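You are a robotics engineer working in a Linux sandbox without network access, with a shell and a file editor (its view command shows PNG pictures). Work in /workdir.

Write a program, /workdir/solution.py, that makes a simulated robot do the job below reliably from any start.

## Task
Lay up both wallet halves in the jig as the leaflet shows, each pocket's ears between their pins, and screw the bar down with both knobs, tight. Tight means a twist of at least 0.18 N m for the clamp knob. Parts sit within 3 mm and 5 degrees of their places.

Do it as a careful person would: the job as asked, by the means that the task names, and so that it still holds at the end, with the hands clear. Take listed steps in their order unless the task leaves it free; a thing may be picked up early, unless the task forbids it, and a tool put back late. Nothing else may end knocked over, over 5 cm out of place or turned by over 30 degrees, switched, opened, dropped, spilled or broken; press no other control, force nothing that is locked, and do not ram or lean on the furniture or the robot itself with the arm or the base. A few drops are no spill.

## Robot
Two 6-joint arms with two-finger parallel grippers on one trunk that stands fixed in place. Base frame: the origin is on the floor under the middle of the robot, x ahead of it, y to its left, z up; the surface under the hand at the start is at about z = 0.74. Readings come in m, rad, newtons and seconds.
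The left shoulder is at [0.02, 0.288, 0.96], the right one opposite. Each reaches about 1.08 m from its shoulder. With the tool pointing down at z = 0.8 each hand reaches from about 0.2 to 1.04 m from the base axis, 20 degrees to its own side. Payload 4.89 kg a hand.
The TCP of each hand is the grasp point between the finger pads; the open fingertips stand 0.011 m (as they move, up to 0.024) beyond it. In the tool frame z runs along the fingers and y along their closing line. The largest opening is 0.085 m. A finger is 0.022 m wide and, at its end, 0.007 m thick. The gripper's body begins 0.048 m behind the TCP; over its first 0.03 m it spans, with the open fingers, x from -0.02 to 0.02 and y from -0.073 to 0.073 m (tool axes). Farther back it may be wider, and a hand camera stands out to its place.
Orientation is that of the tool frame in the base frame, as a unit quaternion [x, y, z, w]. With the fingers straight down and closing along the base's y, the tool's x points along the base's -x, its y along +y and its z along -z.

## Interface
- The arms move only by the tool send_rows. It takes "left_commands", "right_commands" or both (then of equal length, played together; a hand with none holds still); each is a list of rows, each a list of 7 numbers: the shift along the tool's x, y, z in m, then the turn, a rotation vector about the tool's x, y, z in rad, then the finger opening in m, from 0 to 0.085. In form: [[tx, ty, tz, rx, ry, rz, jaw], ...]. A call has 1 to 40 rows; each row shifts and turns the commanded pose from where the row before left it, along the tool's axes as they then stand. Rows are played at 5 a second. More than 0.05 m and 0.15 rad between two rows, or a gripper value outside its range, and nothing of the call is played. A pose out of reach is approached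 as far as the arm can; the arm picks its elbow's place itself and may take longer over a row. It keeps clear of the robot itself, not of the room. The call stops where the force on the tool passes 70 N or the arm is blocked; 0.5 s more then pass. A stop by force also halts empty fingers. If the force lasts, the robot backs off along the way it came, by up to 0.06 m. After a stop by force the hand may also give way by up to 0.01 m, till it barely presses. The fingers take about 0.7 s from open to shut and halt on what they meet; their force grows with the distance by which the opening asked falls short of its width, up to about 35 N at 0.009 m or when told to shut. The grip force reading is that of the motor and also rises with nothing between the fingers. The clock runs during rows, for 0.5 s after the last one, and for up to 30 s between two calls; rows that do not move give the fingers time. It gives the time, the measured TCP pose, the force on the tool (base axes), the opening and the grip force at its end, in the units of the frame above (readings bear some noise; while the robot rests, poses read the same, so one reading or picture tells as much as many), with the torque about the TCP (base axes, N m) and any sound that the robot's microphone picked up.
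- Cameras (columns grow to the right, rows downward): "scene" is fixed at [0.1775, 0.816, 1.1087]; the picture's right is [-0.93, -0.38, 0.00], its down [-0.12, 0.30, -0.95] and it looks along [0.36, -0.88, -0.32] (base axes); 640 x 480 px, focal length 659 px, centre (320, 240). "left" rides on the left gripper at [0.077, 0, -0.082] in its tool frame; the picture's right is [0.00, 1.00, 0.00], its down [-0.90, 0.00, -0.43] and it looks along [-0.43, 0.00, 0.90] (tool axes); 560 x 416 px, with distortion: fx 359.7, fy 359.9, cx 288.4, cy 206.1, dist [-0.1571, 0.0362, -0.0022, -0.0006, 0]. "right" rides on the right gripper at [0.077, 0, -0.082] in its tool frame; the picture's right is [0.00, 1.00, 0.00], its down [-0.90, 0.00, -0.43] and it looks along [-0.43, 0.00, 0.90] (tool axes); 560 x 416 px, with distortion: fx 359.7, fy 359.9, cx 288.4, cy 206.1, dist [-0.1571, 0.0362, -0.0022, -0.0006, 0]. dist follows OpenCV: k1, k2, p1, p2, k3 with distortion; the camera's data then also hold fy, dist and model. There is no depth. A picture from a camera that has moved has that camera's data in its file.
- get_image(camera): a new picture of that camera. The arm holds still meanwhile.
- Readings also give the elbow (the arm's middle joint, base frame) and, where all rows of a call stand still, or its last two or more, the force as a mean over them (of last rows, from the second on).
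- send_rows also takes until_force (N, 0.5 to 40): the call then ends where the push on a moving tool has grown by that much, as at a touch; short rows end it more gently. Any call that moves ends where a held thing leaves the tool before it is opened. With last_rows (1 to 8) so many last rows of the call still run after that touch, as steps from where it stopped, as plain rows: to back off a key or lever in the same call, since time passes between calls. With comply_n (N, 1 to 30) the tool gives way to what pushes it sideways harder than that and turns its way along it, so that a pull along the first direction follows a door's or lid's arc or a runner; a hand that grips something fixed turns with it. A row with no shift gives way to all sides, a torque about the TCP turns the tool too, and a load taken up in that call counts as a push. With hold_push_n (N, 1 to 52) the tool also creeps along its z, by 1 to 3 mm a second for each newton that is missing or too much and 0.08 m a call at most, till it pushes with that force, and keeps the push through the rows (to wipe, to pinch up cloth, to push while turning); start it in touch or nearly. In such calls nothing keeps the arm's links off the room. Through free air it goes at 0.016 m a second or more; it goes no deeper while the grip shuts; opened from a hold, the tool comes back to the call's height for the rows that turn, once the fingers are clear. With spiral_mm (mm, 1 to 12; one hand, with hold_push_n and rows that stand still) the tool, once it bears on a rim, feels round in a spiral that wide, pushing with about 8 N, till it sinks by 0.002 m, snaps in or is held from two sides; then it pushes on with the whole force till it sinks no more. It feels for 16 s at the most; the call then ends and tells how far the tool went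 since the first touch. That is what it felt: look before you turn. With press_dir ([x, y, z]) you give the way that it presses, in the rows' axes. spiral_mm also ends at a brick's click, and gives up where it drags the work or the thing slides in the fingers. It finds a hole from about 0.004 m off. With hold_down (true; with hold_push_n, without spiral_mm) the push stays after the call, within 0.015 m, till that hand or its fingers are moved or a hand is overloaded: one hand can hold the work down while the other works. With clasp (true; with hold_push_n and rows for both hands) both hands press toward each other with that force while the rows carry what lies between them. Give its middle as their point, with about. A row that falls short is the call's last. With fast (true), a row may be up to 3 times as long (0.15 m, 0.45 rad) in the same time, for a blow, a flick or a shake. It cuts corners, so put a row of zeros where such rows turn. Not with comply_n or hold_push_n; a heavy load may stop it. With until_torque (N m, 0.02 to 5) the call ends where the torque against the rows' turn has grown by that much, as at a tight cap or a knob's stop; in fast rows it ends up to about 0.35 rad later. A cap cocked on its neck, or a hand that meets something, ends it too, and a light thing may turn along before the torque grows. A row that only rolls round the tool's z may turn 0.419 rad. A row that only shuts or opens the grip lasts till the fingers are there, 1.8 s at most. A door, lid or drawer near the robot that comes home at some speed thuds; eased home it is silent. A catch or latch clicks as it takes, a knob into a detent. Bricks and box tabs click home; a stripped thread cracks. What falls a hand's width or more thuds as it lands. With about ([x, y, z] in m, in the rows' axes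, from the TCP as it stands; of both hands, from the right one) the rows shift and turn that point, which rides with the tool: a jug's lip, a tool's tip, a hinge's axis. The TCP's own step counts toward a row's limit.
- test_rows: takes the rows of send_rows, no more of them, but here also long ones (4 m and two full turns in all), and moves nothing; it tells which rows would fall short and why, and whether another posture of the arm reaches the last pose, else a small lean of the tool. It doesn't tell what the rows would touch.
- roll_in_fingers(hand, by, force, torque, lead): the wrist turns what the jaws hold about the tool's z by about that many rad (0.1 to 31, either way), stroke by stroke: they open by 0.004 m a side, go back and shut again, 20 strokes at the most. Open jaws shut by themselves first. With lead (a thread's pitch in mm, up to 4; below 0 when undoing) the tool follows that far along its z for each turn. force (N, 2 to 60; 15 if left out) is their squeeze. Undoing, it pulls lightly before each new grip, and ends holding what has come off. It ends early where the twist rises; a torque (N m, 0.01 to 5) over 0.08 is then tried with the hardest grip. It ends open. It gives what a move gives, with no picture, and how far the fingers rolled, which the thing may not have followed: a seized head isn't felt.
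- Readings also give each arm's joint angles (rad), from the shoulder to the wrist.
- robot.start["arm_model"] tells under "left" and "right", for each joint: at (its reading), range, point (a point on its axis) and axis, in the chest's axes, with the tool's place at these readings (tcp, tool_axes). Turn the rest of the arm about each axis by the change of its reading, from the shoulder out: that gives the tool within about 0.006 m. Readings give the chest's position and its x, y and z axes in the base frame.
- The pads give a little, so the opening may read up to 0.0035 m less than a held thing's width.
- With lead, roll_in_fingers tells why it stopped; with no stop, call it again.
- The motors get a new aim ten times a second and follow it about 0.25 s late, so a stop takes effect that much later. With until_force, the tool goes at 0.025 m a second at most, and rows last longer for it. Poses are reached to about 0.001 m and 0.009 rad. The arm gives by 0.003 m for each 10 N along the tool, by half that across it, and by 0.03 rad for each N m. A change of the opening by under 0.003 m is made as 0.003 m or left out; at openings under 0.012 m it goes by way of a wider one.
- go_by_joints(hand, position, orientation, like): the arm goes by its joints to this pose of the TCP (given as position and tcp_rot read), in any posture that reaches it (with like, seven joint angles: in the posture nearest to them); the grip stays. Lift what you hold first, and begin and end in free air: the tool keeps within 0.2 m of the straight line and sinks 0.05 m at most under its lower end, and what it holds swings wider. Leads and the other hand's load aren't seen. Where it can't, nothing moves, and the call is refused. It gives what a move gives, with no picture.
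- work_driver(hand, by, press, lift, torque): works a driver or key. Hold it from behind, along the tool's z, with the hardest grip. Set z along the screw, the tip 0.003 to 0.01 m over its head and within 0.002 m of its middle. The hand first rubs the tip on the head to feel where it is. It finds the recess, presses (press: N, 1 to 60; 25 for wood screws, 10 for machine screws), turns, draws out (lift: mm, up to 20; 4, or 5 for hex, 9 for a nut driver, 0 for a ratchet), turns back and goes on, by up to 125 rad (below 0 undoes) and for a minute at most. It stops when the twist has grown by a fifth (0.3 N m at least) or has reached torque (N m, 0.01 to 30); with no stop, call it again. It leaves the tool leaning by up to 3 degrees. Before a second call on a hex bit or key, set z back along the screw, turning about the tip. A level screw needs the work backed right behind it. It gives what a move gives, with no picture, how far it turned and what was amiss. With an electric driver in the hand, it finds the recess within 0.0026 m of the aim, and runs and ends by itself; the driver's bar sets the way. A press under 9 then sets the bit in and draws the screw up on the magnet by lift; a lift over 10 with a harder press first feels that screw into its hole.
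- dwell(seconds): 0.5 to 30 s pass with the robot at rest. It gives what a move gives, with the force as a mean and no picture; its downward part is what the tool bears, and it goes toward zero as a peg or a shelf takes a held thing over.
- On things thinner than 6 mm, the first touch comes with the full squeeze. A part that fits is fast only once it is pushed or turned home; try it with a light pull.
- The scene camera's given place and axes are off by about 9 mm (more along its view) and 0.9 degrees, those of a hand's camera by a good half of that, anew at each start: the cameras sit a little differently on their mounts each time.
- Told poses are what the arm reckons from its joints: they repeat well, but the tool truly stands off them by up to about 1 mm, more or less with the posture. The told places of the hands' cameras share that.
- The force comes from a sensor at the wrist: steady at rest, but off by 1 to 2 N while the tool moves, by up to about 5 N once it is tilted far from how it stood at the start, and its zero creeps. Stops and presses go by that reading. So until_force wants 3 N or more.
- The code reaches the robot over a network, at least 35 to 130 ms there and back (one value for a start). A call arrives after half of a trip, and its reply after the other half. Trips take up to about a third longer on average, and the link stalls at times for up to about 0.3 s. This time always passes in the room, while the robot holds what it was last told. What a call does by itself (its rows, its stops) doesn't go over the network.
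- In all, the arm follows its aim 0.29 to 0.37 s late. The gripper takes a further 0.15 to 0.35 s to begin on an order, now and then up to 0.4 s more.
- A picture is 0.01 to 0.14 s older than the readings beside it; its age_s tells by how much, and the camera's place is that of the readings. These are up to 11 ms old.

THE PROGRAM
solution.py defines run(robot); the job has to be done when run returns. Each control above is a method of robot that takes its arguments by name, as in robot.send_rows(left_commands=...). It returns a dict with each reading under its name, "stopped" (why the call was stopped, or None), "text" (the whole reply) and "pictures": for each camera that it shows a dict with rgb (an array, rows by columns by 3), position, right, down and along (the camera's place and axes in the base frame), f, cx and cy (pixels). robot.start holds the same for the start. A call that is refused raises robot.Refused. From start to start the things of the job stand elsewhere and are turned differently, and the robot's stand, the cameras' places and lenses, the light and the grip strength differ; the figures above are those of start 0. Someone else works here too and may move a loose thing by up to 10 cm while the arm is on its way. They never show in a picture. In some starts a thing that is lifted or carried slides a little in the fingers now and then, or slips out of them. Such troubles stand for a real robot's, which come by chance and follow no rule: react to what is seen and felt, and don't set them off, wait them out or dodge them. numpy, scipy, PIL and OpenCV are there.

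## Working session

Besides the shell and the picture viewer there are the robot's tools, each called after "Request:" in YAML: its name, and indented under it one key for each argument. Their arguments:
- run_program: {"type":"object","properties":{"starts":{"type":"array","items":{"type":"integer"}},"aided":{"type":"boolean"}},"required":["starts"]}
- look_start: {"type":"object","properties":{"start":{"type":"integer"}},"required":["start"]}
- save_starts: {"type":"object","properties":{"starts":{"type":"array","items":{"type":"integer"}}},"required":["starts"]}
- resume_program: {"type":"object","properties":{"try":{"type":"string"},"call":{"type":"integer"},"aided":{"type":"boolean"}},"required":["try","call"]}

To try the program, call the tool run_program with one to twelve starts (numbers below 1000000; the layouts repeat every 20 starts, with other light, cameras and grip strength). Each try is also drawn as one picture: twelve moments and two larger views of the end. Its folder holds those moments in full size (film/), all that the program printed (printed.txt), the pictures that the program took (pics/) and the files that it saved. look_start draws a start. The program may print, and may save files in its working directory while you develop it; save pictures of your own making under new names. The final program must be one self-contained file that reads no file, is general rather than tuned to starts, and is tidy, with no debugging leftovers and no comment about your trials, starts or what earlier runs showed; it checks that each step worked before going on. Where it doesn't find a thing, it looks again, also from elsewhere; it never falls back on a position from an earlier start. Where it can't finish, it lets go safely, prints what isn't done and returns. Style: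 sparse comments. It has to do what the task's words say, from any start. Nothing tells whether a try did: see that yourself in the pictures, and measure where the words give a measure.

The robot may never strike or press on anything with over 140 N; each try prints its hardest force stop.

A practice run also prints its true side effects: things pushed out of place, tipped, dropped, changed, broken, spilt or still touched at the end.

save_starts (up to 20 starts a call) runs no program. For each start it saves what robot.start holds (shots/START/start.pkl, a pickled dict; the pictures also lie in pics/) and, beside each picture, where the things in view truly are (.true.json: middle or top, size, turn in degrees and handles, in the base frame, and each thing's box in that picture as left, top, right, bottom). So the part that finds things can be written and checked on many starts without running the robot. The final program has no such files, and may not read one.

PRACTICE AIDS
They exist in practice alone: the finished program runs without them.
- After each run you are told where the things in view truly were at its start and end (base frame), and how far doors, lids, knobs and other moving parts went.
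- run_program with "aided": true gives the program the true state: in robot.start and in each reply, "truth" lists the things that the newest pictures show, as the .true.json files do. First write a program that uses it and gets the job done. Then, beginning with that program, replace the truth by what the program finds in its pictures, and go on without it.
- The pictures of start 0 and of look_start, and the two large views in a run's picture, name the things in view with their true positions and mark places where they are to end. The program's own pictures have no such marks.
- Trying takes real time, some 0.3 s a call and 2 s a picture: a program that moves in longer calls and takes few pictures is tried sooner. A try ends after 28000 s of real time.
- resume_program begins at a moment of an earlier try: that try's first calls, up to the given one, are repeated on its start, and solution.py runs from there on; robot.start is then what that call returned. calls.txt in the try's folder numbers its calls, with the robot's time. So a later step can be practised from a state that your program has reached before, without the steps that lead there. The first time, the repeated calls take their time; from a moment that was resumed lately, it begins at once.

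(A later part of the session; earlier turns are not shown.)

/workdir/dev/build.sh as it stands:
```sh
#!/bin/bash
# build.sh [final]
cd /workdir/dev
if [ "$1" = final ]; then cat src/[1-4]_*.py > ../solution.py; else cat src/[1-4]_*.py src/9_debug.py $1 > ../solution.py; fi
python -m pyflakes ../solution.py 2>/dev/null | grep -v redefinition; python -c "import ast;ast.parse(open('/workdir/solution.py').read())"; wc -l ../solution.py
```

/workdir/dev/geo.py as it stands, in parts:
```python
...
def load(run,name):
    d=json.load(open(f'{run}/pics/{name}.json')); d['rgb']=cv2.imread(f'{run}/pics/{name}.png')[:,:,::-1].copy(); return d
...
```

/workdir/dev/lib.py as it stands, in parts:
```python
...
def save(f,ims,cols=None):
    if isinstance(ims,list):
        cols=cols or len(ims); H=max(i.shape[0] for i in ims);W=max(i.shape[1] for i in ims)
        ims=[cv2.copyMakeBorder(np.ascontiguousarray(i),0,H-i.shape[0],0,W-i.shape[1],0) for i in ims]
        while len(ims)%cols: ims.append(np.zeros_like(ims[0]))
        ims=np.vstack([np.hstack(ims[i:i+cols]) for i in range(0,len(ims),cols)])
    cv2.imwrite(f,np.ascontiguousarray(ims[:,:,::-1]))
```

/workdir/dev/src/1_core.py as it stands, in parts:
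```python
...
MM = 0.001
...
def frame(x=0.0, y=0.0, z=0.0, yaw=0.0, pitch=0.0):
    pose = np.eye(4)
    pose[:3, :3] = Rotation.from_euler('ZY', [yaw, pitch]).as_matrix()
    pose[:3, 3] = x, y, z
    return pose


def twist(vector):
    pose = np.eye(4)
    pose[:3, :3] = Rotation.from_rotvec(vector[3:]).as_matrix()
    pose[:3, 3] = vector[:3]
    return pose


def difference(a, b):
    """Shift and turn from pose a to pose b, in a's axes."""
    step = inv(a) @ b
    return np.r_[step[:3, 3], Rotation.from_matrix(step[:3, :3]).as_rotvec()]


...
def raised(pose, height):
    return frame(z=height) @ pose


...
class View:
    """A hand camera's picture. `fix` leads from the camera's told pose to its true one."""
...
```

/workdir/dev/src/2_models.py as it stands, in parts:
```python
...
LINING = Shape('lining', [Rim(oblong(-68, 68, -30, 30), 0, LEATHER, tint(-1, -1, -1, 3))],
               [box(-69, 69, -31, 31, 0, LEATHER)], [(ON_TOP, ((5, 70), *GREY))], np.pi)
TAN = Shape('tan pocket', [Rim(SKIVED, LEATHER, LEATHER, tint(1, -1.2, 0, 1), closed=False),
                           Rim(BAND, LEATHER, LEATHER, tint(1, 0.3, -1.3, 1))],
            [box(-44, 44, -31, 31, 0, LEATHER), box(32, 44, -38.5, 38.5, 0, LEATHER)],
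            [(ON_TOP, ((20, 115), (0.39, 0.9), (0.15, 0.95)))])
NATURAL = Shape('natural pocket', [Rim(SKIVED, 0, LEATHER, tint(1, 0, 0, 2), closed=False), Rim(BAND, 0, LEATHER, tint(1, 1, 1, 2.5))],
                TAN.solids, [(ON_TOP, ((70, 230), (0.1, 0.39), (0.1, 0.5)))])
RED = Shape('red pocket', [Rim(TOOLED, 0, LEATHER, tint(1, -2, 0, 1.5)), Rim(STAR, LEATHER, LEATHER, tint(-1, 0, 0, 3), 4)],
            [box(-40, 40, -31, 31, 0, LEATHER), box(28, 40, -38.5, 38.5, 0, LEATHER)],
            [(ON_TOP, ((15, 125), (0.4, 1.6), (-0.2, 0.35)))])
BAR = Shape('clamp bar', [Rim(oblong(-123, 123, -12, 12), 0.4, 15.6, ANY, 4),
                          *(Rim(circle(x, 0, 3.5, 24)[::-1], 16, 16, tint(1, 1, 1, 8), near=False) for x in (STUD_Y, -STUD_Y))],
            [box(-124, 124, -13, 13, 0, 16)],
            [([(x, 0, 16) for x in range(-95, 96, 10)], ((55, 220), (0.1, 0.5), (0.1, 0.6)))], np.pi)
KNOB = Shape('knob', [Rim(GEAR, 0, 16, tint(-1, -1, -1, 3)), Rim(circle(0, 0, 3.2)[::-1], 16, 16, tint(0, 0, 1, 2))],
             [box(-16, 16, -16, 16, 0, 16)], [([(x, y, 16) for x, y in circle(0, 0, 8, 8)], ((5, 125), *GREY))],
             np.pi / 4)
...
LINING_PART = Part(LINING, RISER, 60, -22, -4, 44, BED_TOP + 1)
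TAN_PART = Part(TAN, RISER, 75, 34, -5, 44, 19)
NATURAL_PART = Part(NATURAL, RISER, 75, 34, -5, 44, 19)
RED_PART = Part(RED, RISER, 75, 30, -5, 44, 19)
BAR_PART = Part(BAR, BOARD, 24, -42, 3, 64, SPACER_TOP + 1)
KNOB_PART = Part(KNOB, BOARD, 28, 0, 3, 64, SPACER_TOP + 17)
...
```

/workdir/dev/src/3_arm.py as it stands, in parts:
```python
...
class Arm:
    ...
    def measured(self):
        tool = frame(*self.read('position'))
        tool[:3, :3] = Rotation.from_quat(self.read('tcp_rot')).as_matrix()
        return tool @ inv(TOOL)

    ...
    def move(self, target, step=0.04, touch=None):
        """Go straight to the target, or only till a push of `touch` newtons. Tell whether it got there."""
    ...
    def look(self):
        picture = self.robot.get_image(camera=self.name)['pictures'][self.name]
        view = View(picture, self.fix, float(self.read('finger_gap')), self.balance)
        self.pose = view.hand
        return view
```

Request:
run_program:
  starts: [32]
  aided: true

```text
start 32: the program ran to its end; ended at 90 s after 65 calls; force stops 0; side effects: none; picture: runs/014_start32/film.png
truly, at the start (base frame, m): wallet jig middle [0.625, 0.02, 0.77], turned -90.0 degrees; black lining middle [0.614, 0.43, 0.759], turned -93.0 degrees; tan skived pocket middle [0.475, 0.335, 0.759], turned -93.0 degrees; natural skived pocket middle [0.47, 0.233, 0.759], turned -93.0 degrees; tan skived pocket middle [0.48, 0.437, 0.759], turned -93.0 degrees; red tooled pocket middle [0.589, 0.329, 0.759], turned -93.0 degrees; black lining middle [0.621, -0.39, 0.759], turned -91.0 degrees; tan skived pocket middle [0.487, -0.388, 0.759], turned -91.0 degrees; natural skived pocket middle [0.489, -0.184, 0.759], turned -91.0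 degrees; tan skived pocket middle [0.488, -0.286, 0.759], turned -91.0 degrees; red tooled pocket middle [0.602, -0.287, 0.759], turned -91.0 degrees; clamp bar middle [0.728, -0.289, 0.757], turned -91.0 degrees; clamp knob middle [0.584, 0.227, 0.757], turned -93.0 degrees; clamp knob middle [0.603, -0.185, 0.757], turned -91.0 degrees; parts board middle [0.577, 0.33, 0.749], turned -93.0 degrees; parts board middle [0.59, -0.287, 0.749], turned -91.0 degrees
truly, at the end (base frame, m): wallet jig middle [0.625, 0.02, 0.77], turned -90.0 degrees; black lining middle [0.614, 0.43, 0.759], turned -93.0 degrees; tan skived pocket middle [0.475, 0.335, 0.759], turned -93.0 degrees; natural skived pocket middle [0.47, 0.233, 0.759], turned -93.0 degrees; tan skived pocket middle [0.48, 0.437, 0.759], turned -93.0 degrees; red tooled pocket middle [0.589, 0.329, 0.759], turned -93.0 degrees; black lining middle [0.621, -0.39, 0.759], turned -91.0 degrees; tan skived pocket middle [0.487, -0.388, 0.759], turned -91.0 degrees; natural skived pocket middle [0.489, -0.184, 0.759], turned -91.0 degrees; tan skived pocket middle [0.488, -0.286, 0.759], turned -91.0 degrees; red tooled pocket middle [0.602, -0.287, 0.759], turned -91.0 degrees; clamp bar middle [0.728, -0.289, 0.757], turned -91.0 degrees; clamp knob middle [0.584, 0.227, 0.757], turned -93.0 degrees; clamp knob middle [0.603, -0.185, 0.757], turned -91.0 degrees; wallet leaflet middle [0.872, 0.057, 0.873], turned -90.0 degrees; parts board middle [0.577, 0.33, 0.749], turned -93.0 degrees
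4  0.  -0.   0.   2. ] [ 346.  471.    0. 1566. 2039. 1571.  347.]
down 5                       [-0.5 -0.2 -0.1 -0.   0.   2. ] [ 346.  478.    0. 1573. 2049. 1571.  347.]
down 5                       [-0.3 -0.5 -0.6 -0.   0.   2. ] [ 346.  483.    0. 1578. 2061. 1571.  347.]
down 5                       [-0.5 -0.7 -0.6 -0.   0.   2. ] [ 346.  489.    0. 1583. 2072. 1571.  347.]
down 5                       [-0.2 -0.7 -0.5 -0.   0.   2. ] [ 346.  496.    0. 1588. 2084. 1571.  347.]
up 20                        [-0.8 -0.6 -0.6 -0.   0.   2. ] [ 347.  473.    0. 1566. 2039. 1571.  347.]
down 5                       [-0.6 -0.5 -0.4 -0.   0.   2. ] [ 347.  478.    0. 1573. 2051. 1571.  347.]
down 5                       [-0.2 -0.7 -0.7 -0.   0.   2. ] [ 347.  483.    0. 1578. 2061. 1571.  347.]
down 5                       [-0.4 -0.6 -0.9 -0.   0.   2. ] [ 347.  490.    0. 1583. 2073. 1571.  347.]
down 5                       [-0.3 -0.5 -0.9 -0.   0.   2. ] [ 347.  496.    0. 1588. 2084. 1571.  347.]
up 20                        [-0.8 -0.1 -1.5 -0.   0.   2. ] [ 346.  473.    0. 1569. 2042. 1571.  347.]
down 20 touch                [-0.4 -0.3 -0.7 -0.   0.   2. ] [ 346.  494.    0. 1590. 2084. 1571.  347.]
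up 20                        [-0.4 -0.2 -0.9 -0.   0.   2. ] [ 346.  473.    0. 1567. 2039. 1571.  347.]
down 20 touch                [-0.3 -0.4  0.1 -0.   0.   2. ] [ 346.  494.    0. 1588. 2082. 1571.  347.]
yaw+5                        [-0.2 -0.4  0.2  0.   0.  -3. ] [ 346.  494.    0. 1588. 2082. 1571.  347.]
yaw+5                        [-0.3 -0.4 -0.5  0.   0.  -0. ] [ 346.  496.    0. 1588. 2084. 1571.  356.]
yaw+5                        [-0.31 -0.4  -0.4   0.    0.   -5.  ] [ 346.  496.    0. 1588. 2084. 1571.  356.]
yaw+5                        [-0.31 -0.39 -0.4   0.    0.   -2.  ] [ 346.  496.    0. 1588. 2084. 1571.  365.]
yaw-5                        [-0.31 -0.4  -0.4  -0.    0.    3.  ] [ 346.  496.    0. 1588. 2084. 1571.  365.]
yaw-5                        [-0.3 -0.4 -0.4  0.   0.  -0. ] [ 346.  496.    0. 1588. 2084. 1571.  356.]
yaw-5                        [-0.3 -0.4 -0.4  0.   0.  -5. ] [ 346.  496.    0. 1588. 2084. 1571.  347.]
yaw-5                        [-0.3 -0.4 -0.4 -0.   0.   2. ] [ 346.  496.    0. 1588. 2084. 1571.  347.]
zero long                    [-0.3 -0.4 -0.4 -0.   0.   2. ] [ 346.  496.    0. 1588. 2084. 1571.  347.]
dwell                        [-0.3 -0.4 -0.4 -0.   0.   2. ] [ 346.  496.    0. 1588. 2084. 1571.  347.]
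```

```bash
cd /workdir && cat runs/014_start32/printed.txt
```

```text
start                        [-0.9 -0.5 -0.1 -0.   0.   2. ] [ 347.  494.    0. 1590. 2082. 1571.  347.]
zero                         [-0.9 -0.4  0.  -0.   0.   2. ] [ 346.  494.    0. 1590. 2084. 1571.  347.]
zero                         [-0.9 -0.4  0.  -0.   0.   2. ] [ 346.  494.    0. 1590. 2084. 1571.  347.]
zero                         [-0.9 -0.4  0.  -0.   0.   2. ] [ 346.  494.    0. 1590. 2084. 1571.  347.]
x+.3                         [-0.2  0.2  0.  -0.   0.   2. ] [ 346.  494.    0. 1588. 2082. 1571.  346.]
x+.3                         [-0.6  0.1  0.2 -0.   0.   2. ] [ 346.  494.    0. 1588. 2082. 1571.  347.]
x+.3                         [-0.9  0.1  0.1 -0.   0.   2. ] [ 346.  494.    0. 1588. 2082. 1571.  347.]
x+.3                         [-0.3 -0.4  0.3 -0.   0.   2. ] [ 346.  496.    0. 1585. 2080. 1571.  347.]
x+.3                         [-0.6 -0.4  0.3 -0.   0.   2. ] [ 346.  496.    0. 1585. 2080. 1571.  347.]
x+.3                         [-0.9 -0.4  0.3 -0.   0.   2. ] [ 346.  496.    0. 1585. 2080. 1571.  347.]
x+.3                         [-0.6  0.3  0.1 -0.   0.   2. ] [ 344.  497.    0. 1583. 2080. 1571.  346.]
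x+.3                         [-0.9  0.3  0.1 -0.   0.   2. ] [ 344.  497.    0. 1583. 2080. 1571.  346.]
x-.3                         [-0.6  0.3  0.1 -0.   0.   2. ] [ 344.  497.    0. 1583. 2080. 1571.  346.]
x-.3                         [-0.3  0.3  0.1 -0.   0.   2. ] [ 344.  497.    0. 1583. 2080. 1571.  346.]
x-.3                         [-0.6 -0.5  0.1 -0.   0.   2. ] [ 346.  496.    0. 1585. 2080. 1571.  347.]
x-.3                         [-0.3 -0.5  0.1 -0.   0.   2. ] [ 346.  496.    0. 1585. 2080. 1571.  347.]
x-.3                         [ 0.  -0.5  0.1 -0.   0.   2. ] [ 346.  496.    0. 1585. 2080. 1571.  347.]
x-.3                         [ 0.3 -0.5  0.1 -0.   0.   2. ] [ 346.  496.    0. 1585. 2080. 1571.  347.]
x-.3                         [-0.5 -0.1 -0.1 -0.   0.   2. ] [ 346.  494.    0. 1588. 2082. 1571.  347.]
x-.3                         [-0.2 -0.1 -0.1 -0.   0.   2. ] [ 346.  494.    0. 1588. 2082. 1571.  347.]
y+.3                         [-0.2 -0.4 -0.1 -0.   0.   2. ] [ 346.  494.    0. 1588. 2082. 1571.  347.]
y+.3                         [-0.2 -0.7 -0.1 -0.   0.   2. ] [ 346.  494.    0. 1588. 2082. 1571.  347.]
y+.3                         [-0.6  0.  -0.1 -0.   0.   2. ] [ 344.  492.    0. 1592. 2084. 1571.  346.]
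y+.3                         [-0.6 -0.3 -0.1 -0.   0.   2. ] [ 346.  492.    0. 1592. 2084. 1571.  346.]
y+.3                         [-0.7 -0.6 -0.1 -0.   0.   2. ] [ 346.  492.    0. 1592. 2084. 1571.  346.]
y+.3                         [ 0.1 -0.3  0.2 -0.   0.   2. ] [ 344.  494.    0. 1590. 2082. 1571.  344.]
y+.3                         [-0.4  0.1  0.3 -0.   0.   2. ] [ 342.  490.    0. 1593. 2084. 1571.  344.]
y+.3                         [-0.4 -0.2  0.3 -0.   0.   2. ] [ 342.  490.    0. 1593. 2084. 1571.  344.]
y-.3                         [-0.4  0.1  0.3 -0.   0.   2. ] [ 342.  490.    0. 1593. 2084. 1571.  344.]
y-.3                         [-0.4  0.4  0.3 -0.   0.   2. ] [ 342.  490.    0. 1593. 2084. 1571.  344.]
y-.3                         [ 0.2 -0.2  0.1 -0.   0.   2. ] [ 344.  494.    0. 1590. 2082. 1571.  344.]
y-.3                         [-0.7 -0.3  0.2 -0.   0.   2. ] [ 344.  492.    0. 1592. 2084. 1571.  346.]
y-.3                         [-0.6  0.1  0.1 -0.   0.   2. ] [ 344.  492.    0. 1592. 2084. 1571.  346.]
y-.3                         [-0.6  0.4  0.1 -0.   0.   2. ] [ 344.  492.    0. 1592. 2084. 1571.  346.]
y-.3                         [ 0.  -0.4  0.  -0.   0.   2. ] [ 346.  494.    0. 1588. 2082. 1571.  346.]
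y-.3                         [ 0.   0.   0.1 -0.   0.   2. ] [ 346.  494.    0. 1588. 2082. 1571.  346.]
up 20                        [-0.7 -0.2 -0.2 -0.   0.   2. ] [ 346.  471.    0. 1567. 2039. 1571.  347.]
down 5                       [-0.6 -0.3  0.1 -0.   0.   2. ] [ 346.  476.    0. 1573. 2049. 1571.  347.]
down 5                       [-0.5 -0.4 -0.3 -0.   0.   2. ] [ 346.  483.    0. 1578. 2061. 1571.  347.]
down 5                       [-0.5 -0.2  0.1 -0.   0.   2. ] [ 346.  489.    0. 1583. 2072. 1571.  347.]
down 5                       [-0.5 -0.2 -0.1 -0.   0.   2. ] [ 346.  494.    0. 1590. 2082. 1571.  347.]
up 20                        [-0.4 -0.4  0.  -0.   0.   2. ] [ 346.  471.    0. 1566. 2039. 1571.  347.]
down 5                       [-0.5 -0.2 -0.1 -0.   0.   2. ] [ 346.  478.    0. 1573. 2049. 1571.  347.]
down 5                       [-0.3 -0.5 -0.6 -0.   0.   2. ] [ 346.  483.    0. 1578. 2061. 1571.  347.]
down 5                       [-0.5 -0.7 -0.6 -0.   0.   2. ] [ 346.  489.    0. 1583. 2072. 1571.  347.]
down 5                       [-0.2 -0.7 -0.5 -0.   0.   2. ] [ 346.  496.    0. 1588. 2084. 1571.  347.]
up 20                        [-0.8 -0.6 -0.6 -0.   0.   2. ] [ 347.  473.    0. 1566. 2039. 1571.  347.]
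down 5                       [-0.6 -0.5 -0.4 -0.   0.   2. ] [ 347.  478.    0. 1573. 2051. 1571.  347.]
down 5                       [-0.2 -0.7 -0.7 -0.   0.   2. ] [ 347.  483.    0. 1578. 2061. 1571.  347.]
down 5                       [-0.4 -0.6 -0.9 -0.   0.   2. ] [ 347.  490.    0. 1583. 2073. 1571.  347.]
down 5                       [-0.3 -0.5 -0.9 -0.   0.   2. ] [ 347.  496.    0. 1588. 2084. 1571.  347.]
up 20                        [-0.8 -0.1 -1.5 -0.   0.   2. ] [ 346.  473.    0. 1569. 2042. 1571.  347.]
down 20 touch                [-0.4 -0.3 -0.7 -0.   0.   2. ] [ 346.  494.    0. 1590. 2084. 1571.  347.]
up 20                        [-0.4 -0.2 -0.9 -0.   0.   2. ] [ 346.  473.    0. 1567. 2039. 1571.  347.]
down 20 touch                [-0.3 -0.4  0.1 -0.   0.   2. ] [ 346.  494.    0. 1588. 2082. 1571.  347.]
yaw+5                        [-0.2 -0.4  0.2  0.   0.  -3. ] [ 346.  494.    0. 1588. 2082. 1571.  347.]
yaw+5                        [-0.3 -0.4 -0.5  0.   0.  -0. ] [ 346.  496.    0. 1588. 2084. 1571.  356.]
yaw+5                        [-0.31 -0.4  -0.4   0.    0.   -5.  ] [ 346.  496.    0. 1588. 2084. 1571.  356.]
yaw+5                        [-0.31 -0.39 -0.4   0.    0.   -2.  ] [ 346.  496.    0. 1588. 2084. 1571.  365.]
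yaw-5                        [-0.31 -0.4  -0.4  -0.    0.    3.  ] [ 346.  496.    0. 1588. 2084. 1571.  365.]
yaw-5                        [-0.3 -0.4 -0.4  0.   0.  -0. ] [ 346.  496.    0. 1588. 2084. 1571.  356.]
yaw-5                        [-0.3 -0.4 -0.4  0.   0.  -5. ] [ 346.  496.    0. 1588. 2084. 1571.  347.]
yaw-5                        [-0.3 -0.4 -0.4 -0.   0.   2. ] [ 346.  496.    0. 1588. 2084. 1571.  347.]
zero long                    [-0.3 -0.4 -0.4 -0.   0.   2. ] [ 346.  496.    0. 1588. 2084. 1571.  347.]
dwell                        [-0.3 -0.4 -0.4 -0.   0.   2. ] [ 346.  496.    0. 1588. 2084. 1571.  347.]
```

```bash
cd /workdir/dev && cat > x2.py <<'E'

def run(robot):
    np.set_printoptions(suppress=True, linewidth=200, precision=2)
    rng = np.random.default_rng(0)
    for name in ('left', 'right'):
        arm = Arm(robot, name)
        cmd = View(robot.start['pictures'][name], np.eye(4), 0.085).hand
        print('start', name, cmd[:3, 3] * 1e3, difference(cmd, arm.measured()) * 1e3, difference(frame(*cmd[:3, 3]), cmd) * 1e3)
        cmd = arm.pose = frame(*cmd[:3, 3])
        def mv(target, **k):
            arm.move(target, **k); assert arm.pose is target
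            return difference(target, arm.measured()) * 1e3
        def cam(target):
            h = arm.look().hand; arm.pose = target
            return difference(target, h) * 1e3
        rows = []
        for i in range(16):
            t = frame(0.62, 0.1 * arm.side, 0.9) @ twist(rng.uniform(-1, 1, 6) * [3, 3, 1, 10, 10, 10] * MM)
            a = mv(t, step=0.025); c = cam(t) if i % 4 == 0 else None
            b = mv(raised(t, -0.006), step=0.0015, touch=6)
            b2 = mv(raised(t, -0.012), step=0.0015, touch=6)
            mv(t, step=0.01)
            print(a, b, b2, c); rows.append(np.r_[a, b, b2])
        rows = np.array(rows); print('mean', rows.mean(0)); print('std', rows.std(0))
        print('corr', [np.corrcoef(rows[:, i], rows[:, i + 6])[0, 1].round(2) for i in range(6)])
        mv(frame(0.5, 0.35 * arm.side, 1.0))
E
./build.sh x2.py
```

```text
877 ../solution.py
```

Request:
run_program:
  starts: [32]

```text
start 32: the program ran to its end; ended at 216 s after 138 calls; force stops 0; side effects: none; picture: runs/015_start32/film.png
truly, at the start (base frame, m): wallet jig middle [0.625, 0.02, 0.77], turned -90.0 degrees; black lining middle [0.614, 0.43, 0.759], turned -93.0 degrees; tan skived pocket middle [0.475, 0.335, 0.759], turned -93.0 degrees; natural skived pocket middle [0.47, 0.233, 0.759], turned -93.0 degrees; tan skived pocket middle [0.48, 0.437, 0.759], turned -93.0 degrees; red tooled pocket middle [0.589, 0.329, 0.759], turned -93.0 degrees; black lining middle [0.621, -0.39, 0.759], turned -91.0 degrees; tan skived pocket middle [0.487, -0.388, 0.759], turned -91.0 degrees; natural skived pocket middle [0.489, -0.184, 0.759], turned -91.0 degrees; tan skived pocket middle [0.488, -0.286, 0.759], turned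 -91.0 degrees; red tooled pocket middle [0.602, -0.287, 0.759], turned -91.0 degrees; clamp bar middle [0.728, -0.289, 0.757], turned -91.0 degrees; clamp knob middle [0.584, 0.227, 0.757], turned -93.0 degrees; clamp knob middle [0.603, -0.185, 0.757], turned -91.0 degrees; parts board middle [0.577, 0.33, 0.749], turned -93.0 degrees; parts board middle [0.59, -0.287, 0.749], turned -91.0 degrees
truly, at the end (base frame, m): wallet jig middle [0.625, 0.02, 0.77], turned -90.0 degrees; black lining middle [0.614, 0.43, 0.759], turned -93.0 degrees; tan skived pocket middle [0.475, 0.335, 0.759], turned -93.0 degrees; natural skived pocket middle [0.47, 0.233, 0.759], turned -93.0 degrees; tan skived pocket middle [0.48, 0.437, 0.759], turned -93.0 degrees; red tooled pocket middle [0.589, 0.329, 0.759], turned -93.0 degrees; black lining middle [0.621, -0.39, 0.759], turned -91.0 degrees; tan skived pocket middle [0.487, -0.388, 0.759], turned -91.0 degrees; natural skived pocket middle [0.489, -0.184, 0.759], turned -91.0 degrees; tan skived pocket middle [0.488, -0.286, 0.759], turned -91.0 degrees; red tooled pocket middle [0.602, -0.287, 0.759], turned -91.0 degrees; clamp bar middle [0.728, -0.289, 0.757], turned -91.0 degrees; clamp knob middle [0.584, 0.227, 0.757], turned -93.0 degrees; clamp knob middle [0.603, -0.185, 0.757], turned -91.0 degrees; parts board middle [0.577, 0.33, 0.749], turned -93.0 degrees; parts board middle [0.59, -0.287, 0.749], turned -91.0 degrees
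4(0.68), np.float64(1.0)]
start right [ 635.7  -288.36 1068.61] [ 1.1  -0.14 -0.3   0.99 -1.23  1.75] [ 0.    0.    0.   -0.99  1.22  0.25]
[ 0.21 -0.53  0.02  1.55  2.4  -2.66] [ 0.51 -0.63 -0.08  1.55  2.4  -2.66] [ 0.41 -0.64 -0.38  1.55  2.4  -2.66] [-0.74 -0.41  0.18  0.87  2.22 -3.35]
[ 0.59 -0.35 -0.13 -0.79 -2.85 -0.62] [ 0.88 -0.45 -0.03 -0.79 -2.85 -2.62] [ 0.79 -0.35 -0.23 -0.79 -2.85 -2.62] None
[ 0.57 -0.99  0.26  3.43  1.64 -2.3 ] [ 0.77 -0.98 -0.23  3.42  3.63 -0.3 ] [ 0.97 -0.99  0.27  3.43  1.63 -0.3 ] None
[ 0.55 -0.27  0.14  2.68  1.19 -1.32] [ 0.65 -0.27  0.04  2.69 -0.81 -1.33] [ 0.56 -0.57 -0.66  2.68  1.19 -1.32] None
[ 0.64 -1.38 -0.33  0.76 -1.18 -0.83] [ 0.94 -1.08 -0.14  0.76 -1.18 -0.83] [ 0.84 -1.48 -0.63  0.76 -1.18 -0.83] [-0.22 -1.07 -0.21 -0.8   0.63 -0.31]
[ 0.57 -1.15 -0.25  0.23  2.27  4.92] [ 0.57 -1.26  0.15  0.23  2.27  2.92] [ 0.87 -1.26  0.05  0.23  0.27  2.92] None
[ 0.74 -0.86 -0.67 -2.27 -2.36  3.46] [ 0.54 -1.06 -0.18 -2.27 -2.36  1.46] [ 1.04 -0.97 -0.07 -2.27 -4.36  3.46] None
[ 0.25 -1.01  0.2   2.11  1.04  1.1 ] [ 0.25 -0.82 -0.3   2.11  1.04  3.1 ] [ 0.35 -0.81 -0.2   2.11  1.04  3.1 ] None
[ 0.75 -1.07 -0.28  1.55  1.69 -0.6 ] [ 1.05 -0.97  0.12  1.55  1.68 -2.6 ] [ 1.25 -1.37 -0.28  1.55  1.68 -2.6 ] [-0.25 -1.   -0.07  1.14  2.92 -3.42]
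[ 0.84 -0.99  0.44 -1.05 -1.47  1.95] [ 0.74 -0.89  0.14 -1.06 -1.47 -0.05] [ 0.54 -0.79 -0.36 -1.06 -1.47 -0.05] None
[ 0.54 -0.56 -0.34 -1.19  0.4  -4.59] [ 0.64 -1.16  0.16 -1.19  0.4  -2.59] [ 0.84 -0.86  0.16 -1.19  0.4  -2.59] None
[ 0.26 -0.96 -0.26 -6.17  2.63 -1.24] [ 0.97 -0.47  0.44 -6.17  2.63 -1.24] [ 0.46 -1.26  0.14 -6.17  2.63 -1.24] None
[ 0.42 -1.46  0.32 -1.89 -2.31  2.36] [ 0.62 -1.36 -0.08 -1.89 -2.31  2.36] [ 0.52 -1.46 -0.18 -1.89 -2.31  2.36] [-0.54 -1.33  0.64 -1.09 -1.69  1.36]
[ 0.61 -1.18  0.18  2.82 -2.52  1.06] [ 0.41 -1.27  0.28  2.82 -2.52  1.06] [ 0.61 -1.28 -0.02  2.82 -2.52  1.06] None
[ 0.04 -1.08 -0.18 -3.41  3.7   0.65] [ 0.14 -0.78  0.42 -3.42  3.7   2.65] [ 0.14 -0.78 -0.28 -3.42  3.7   2.65] None
[-0.07 -1.06  0.38  0.44  0.12  3.48] [ 0.33 -1.06 -0.02  0.44  0.12  1.48] [ 0.23 -0.86  0.28  0.44  0.12  1.48] None
mean [ 0.47 -0.93 -0.03 -0.08  0.27  0.3   0.63 -0.91  0.04 -0.08  0.27  0.05  0.65 -0.98 -0.15 -0.08  0.02  0.17]
std [0.25 0.33 0.31 2.48 2.05 2.46 0.25 0.31 0.21 2.48 2.2  2.06 0.3  0.33 0.28 2.48 2.19 2.19]
corr [np.float64(0.6), np.float64(0.72), np.float64(-0.15), np.float64(1.0), np.float64(0.95), np.float64(0.78)]
```

```bash
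cd /workdir && cat runs/015_start32/printed.txt
```

```text
start left [ 527.53  189.66 1008.83] [-0.23  0.84  0.17  0.59 -0.91  1.92] [ 0.    0.    0.   -0.59  0.91  0.08]
[-0.72  0.89  0.22  1.66 -0.28  1.75] [-0.61  1.18  0.43  1.66 -0.28  1.75] [-0.32  0.98  0.53  1.66 -0.28  1.75] [-0.16 -0.01 -0.18 -0.14  0.28  0.93]
[-0.36  1.22  0.6  -0.72  1.7   3.94] [-0.05  0.93  0.4  -0.7  -2.3   3.95] [-0.05  1.12  0.2  -0.7  -2.3   3.95] None
[0.05 0.8  0.35 2.48 0.73 1.18] [0.35 0.89 0.85 2.48 0.73 1.18] [0.06 0.7  0.15 2.48 0.73 1.18] None
[-0.2   0.86  0.35 -2.48  0.59 -0.95] [-0.2   0.86  0.45 -2.48  0.59 -0.95] [ 0.    1.06  0.75 -2.48  0.59 -0.95] None
[-0.59  0.9   0.39  0.39  2.28 -1.02] [-0.59  0.91  0.59  0.39  2.28 -1.02] [-0.69  0.9   0.19  0.39  2.28 -1.02] [-0.03 -0.19  0.21  0.34  2.87 -1.76]
[-0.24  1.47  0.22 -0.43 -0.5   5.8 ] [-0.14  1.57  0.52 -0.43  1.5   5.79] [-0.14  1.67  0.12 -0.43 -0.5   5.8 ] None
[-0.12  1.46  0.24  6.84 -1.43  5.57] [-0.32  1.26  0.14  6.84  0.57  5.57] [-0.22  1.16  0.93  6.84  0.57  5.57] None
[-0.86  1.28  0.41  0.19 -0.55 -0.46] [-1.06  1.28  0.61  0.19 -0.55 -0.46] [-0.36  1.38  0.91  0.19 -0.55 -0.46] None
[-0.32  1.1   0.73  1.2   0.47  2.83] [-0.32  1.2   0.93  3.2   0.48  2.84] [-0.32  1.1   0.33  3.2   0.48  2.84] [0.18 0.15 0.38 1.96 2.33 1.18]
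[-0.32  0.5   0.1   2.08 -0.59  2.96] [-0.62  0.8   0.6   2.08 -0.59  2.96] [-0.32  0.8   0.5   2.08 -0.59  2.96] None
[-0.02  1.11  0.52  6.39 -1.99 -1.45] [ 0.08  1.11  0.62  6.39 -1.99 -1.45] [-0.12  1.01  0.62  6.39 -1.99 -1.45] None
[-0.59  1.05  0.18  1.89  1.4   1.46] [-0.49  1.25  0.38  1.89  1.4   1.46] [-0.39  1.05  0.68  1.89  1.4   1.46] None
[-0.33  1.18  0.1  -4.5   1.62  0.09] [-0.64  0.78  0.5  -4.5   1.62  0.09] [-0.44  0.78  0.3  -4.5   1.62  0.09] [ 0.06 -0.39 -0.08 -4.96  1.19  0.12]
[-0.39  1.34 -0.12 -5.94  3.43  4.28] [-0.59  1.14  0.58 -5.94  3.43  4.28] [-0.19  1.24  0.48 -5.94  3.43  4.28] None
[-0.58  0.71  1.08  1.36 -2.3   1.42] [-0.68  0.9   0.28  1.36 -2.3   1.42] [-0.58  0.8   0.68  1.36 -2.3   1.42] None
[-0.86  1.21  0.75 -1.28  0.39  2.85] [-0.66  1.4   0.65 -1.28  0.39  2.85] [-0.86  1.11  0.65 -1.28  0.39  2.85] None
mean [-0.4   1.07  0.38  0.57  0.31  1.89 -0.41  1.09  0.53  0.7   0.31  1.89 -0.31  1.05  0.5   0.7   0.19  1.89]
std [0.27 0.27 0.29 3.23 1.51 2.22 0.34 0.23 0.19 3.29 1.56 2.22 0.24 0.24 0.25 3.29 1.54 2.22]
corr [np.float64(0.83), np.float64(0.68), np.float64(0.06), np.float64(0.99), np.float64(0.68), np.float64(1.0)]
start right [ 635.7  -288.36 1068.61] [ 1.1  -0.14 -0.3   0.99 -1.23  1.75] [ 0.    0.    0.   -0.99  1.22  0.25]
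[ 0.21 -0.53  0.02  1.55  2.4  -2.66] [ 0.51 -0.63 -0.08  1.55  2.4  -2.66] [ 0.41 -0.64 -0.38  1.55  2.4  -2.66] [-0.74 -0.41  0.18  0.87  2.22 -3.35]
[ 0.59 -0.35 -0.13 -0.79 -2.85 -0.62] [ 0.88 -0.45 -0.03 -0.79 -2.85 -2.62] [ 0.79 -0.35 -0.23 -0.79 -2.85 -2.62] None
[ 0.57 -0.99  0.26  3.43  1.64 -2.3 ] [ 0.77 -0.98 -0.23  3.42  3.63 -0.3 ] [ 0.97 -0.99  0.27  3.43  1.63 -0.3 ] None
[ 0.55 -0.27  0.14  2.68  1.19 -1.32] [ 0.65 -0.27  0.04  2.69 -0.81 -1.33] [ 0.56 -0.57 -0.66  2.68  1.19 -1.32] None
[ 0.64 -1.38 -0.33  0.76 -1.18 -0.83] [ 0.94 -1.08 -0.14  0.76 -1.18 -0.83] [ 0.84 -1.48 -0.63  0.76 -1.18 -0.83] [-0.22 -1.07 -0.21 -0.8   0.63 -0.31]
[ 0.57 -1.15 -0.25  0.23  2.27  4.92] [ 0.57 -1.26  0.15  0.23  2.27  2.92] [ 0.87 -1.26  0.05  0.23  0.27  2.92] None
[ 0.74 -0.86 -0.67 -2.27 -2.36  3.46] [ 0.54 -1.06 -0.18 -2.27 -2.36  1.46] [ 1.04 -0.97 -0.07 -2.27 -4.36  3.46] None
[ 0.25 -1.01  0.2   2.11  1.04  1.1 ] [ 0.25 -0.82 -0.3   2.11  1.04  3.1 ] [ 0.35 -0.81 -0.2   2.11  1.04  3.1 ] None
[ 0.75 -1.07 -0.28  1.55  1.69 -0.6 ] [ 1.05 -0.97  0.12  1.55  1.68 -2.6 ] [ 1.25 -1.37 -0.28  1.55  1.68 -2.6 ] [-0.25 -1.   -0.07  1.14  2.92 -3.42]
[ 0.84 -0.99  0.44 -1.05 -1.47  1.95] [ 0.74 -0.89  0.14 -1.06 -1.47 -0.05] [ 0.54 -0.79 -0.36 -1.06 -1.47 -0.05] None
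[ 0.54 -0.56 -0.34 -1.19  0.4  -4.59] [ 0.64 -1.16  0.16 -1.19  0.4  -2.59] [ 0.84 -0.86  0.16 -1.19  0.4  -2.59] None
[ 0.26 -0.96 -0.26 -6.17  2.63 -1.24] [ 0.97 -0.47  0.44 -6.17  2.63 -1.24] [ 0.46 -1.26  0.14 -6.17  2.63 -1.24] None
[ 0.42 -1.46  0.32 -1.89 -2.31  2.36] [ 0.62 -1.36 -0.08 -1.89 -2.31  2.36] [ 0.52 -1.46 -0.18 -1.89 -2.31  2.36] [-0.54 -1.33  0.64 -1.09 -1.69  1.36]
[ 0.61 -1.18  0.18  2.82 -2.52  1.06] [ 0.41 -1.27  0.28  2.82 -2.52  1.06] [ 0.61 -1.28 -0.02  2.82 -2.52  1.06] None
[ 0.04 -1.08 -0.18 -3.41  3.7   0.65] [ 0.14 -0.78  0.42 -3.42  3.7   2.65] [ 0.14 -0.78 -0.28 -3.42  3.7   2.65] None
[-0.07 -1.06  0.38  0.44  0.12  3.48] [ 0.33 -1.06 -0.02  0.44  0.12  1.48] [ 0.23 -0.86  0.28  0.44  0.12  1.48] None
mean [ 0.47 -0.93 -0.03 -0.08  0.27  0.3   0.63 -0.91  0.04 -0.08  0.27  0.05  0.65 -0.98 -0.15 -0.08  0.02  0.17]
std [0.25 0.33 0.31 2.48 2.05 2.46 0.25 0.31 0.21 2.48 2.2  2.06 0.3  0.33 0.28 2.48 2.19 2.19]
corr [np.float64(0.6), np.float64(0.72), np.float64(-0.15), np.float64(1.0), np.float64(0.95), np.float64(0.78)]
```

```bash
cd /workdir/dev && cat >> lib.py <<'E'
SHAPES={s.name:s for s in (LINING,TAN,NATURAL,RED,BAR,KNOB)}
PARTS={p.shape.name:p for p in (LINING_PART,TAN_PART,NATURAL_PART,RED_PART,BAR_PART,KNOB_PART)}
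def recview(r): return View(r['picture'],r['fix'],r['gap'],r['balance'])
def plain(v,scale=2,gain=1.3): return cv2.resize(np.clip(v.image*gain,0,255).astype(np.uint8),None,fx=scale,fy=scale,interpolation=cv2.INTER_CUBIC)[::-1,::-1]
E
cat > t6.py <<'E'
from lib import *
R=pickle.load(open('../runs/013_start32/rec.pkl','rb'))
print(len(R))
ims=[plain(recview(r),1) for r in R if r['arm']=='left' or r['part']=='clamp bar']
save('m.png',ims,3)
E
python t6.py
```

```text
33
```

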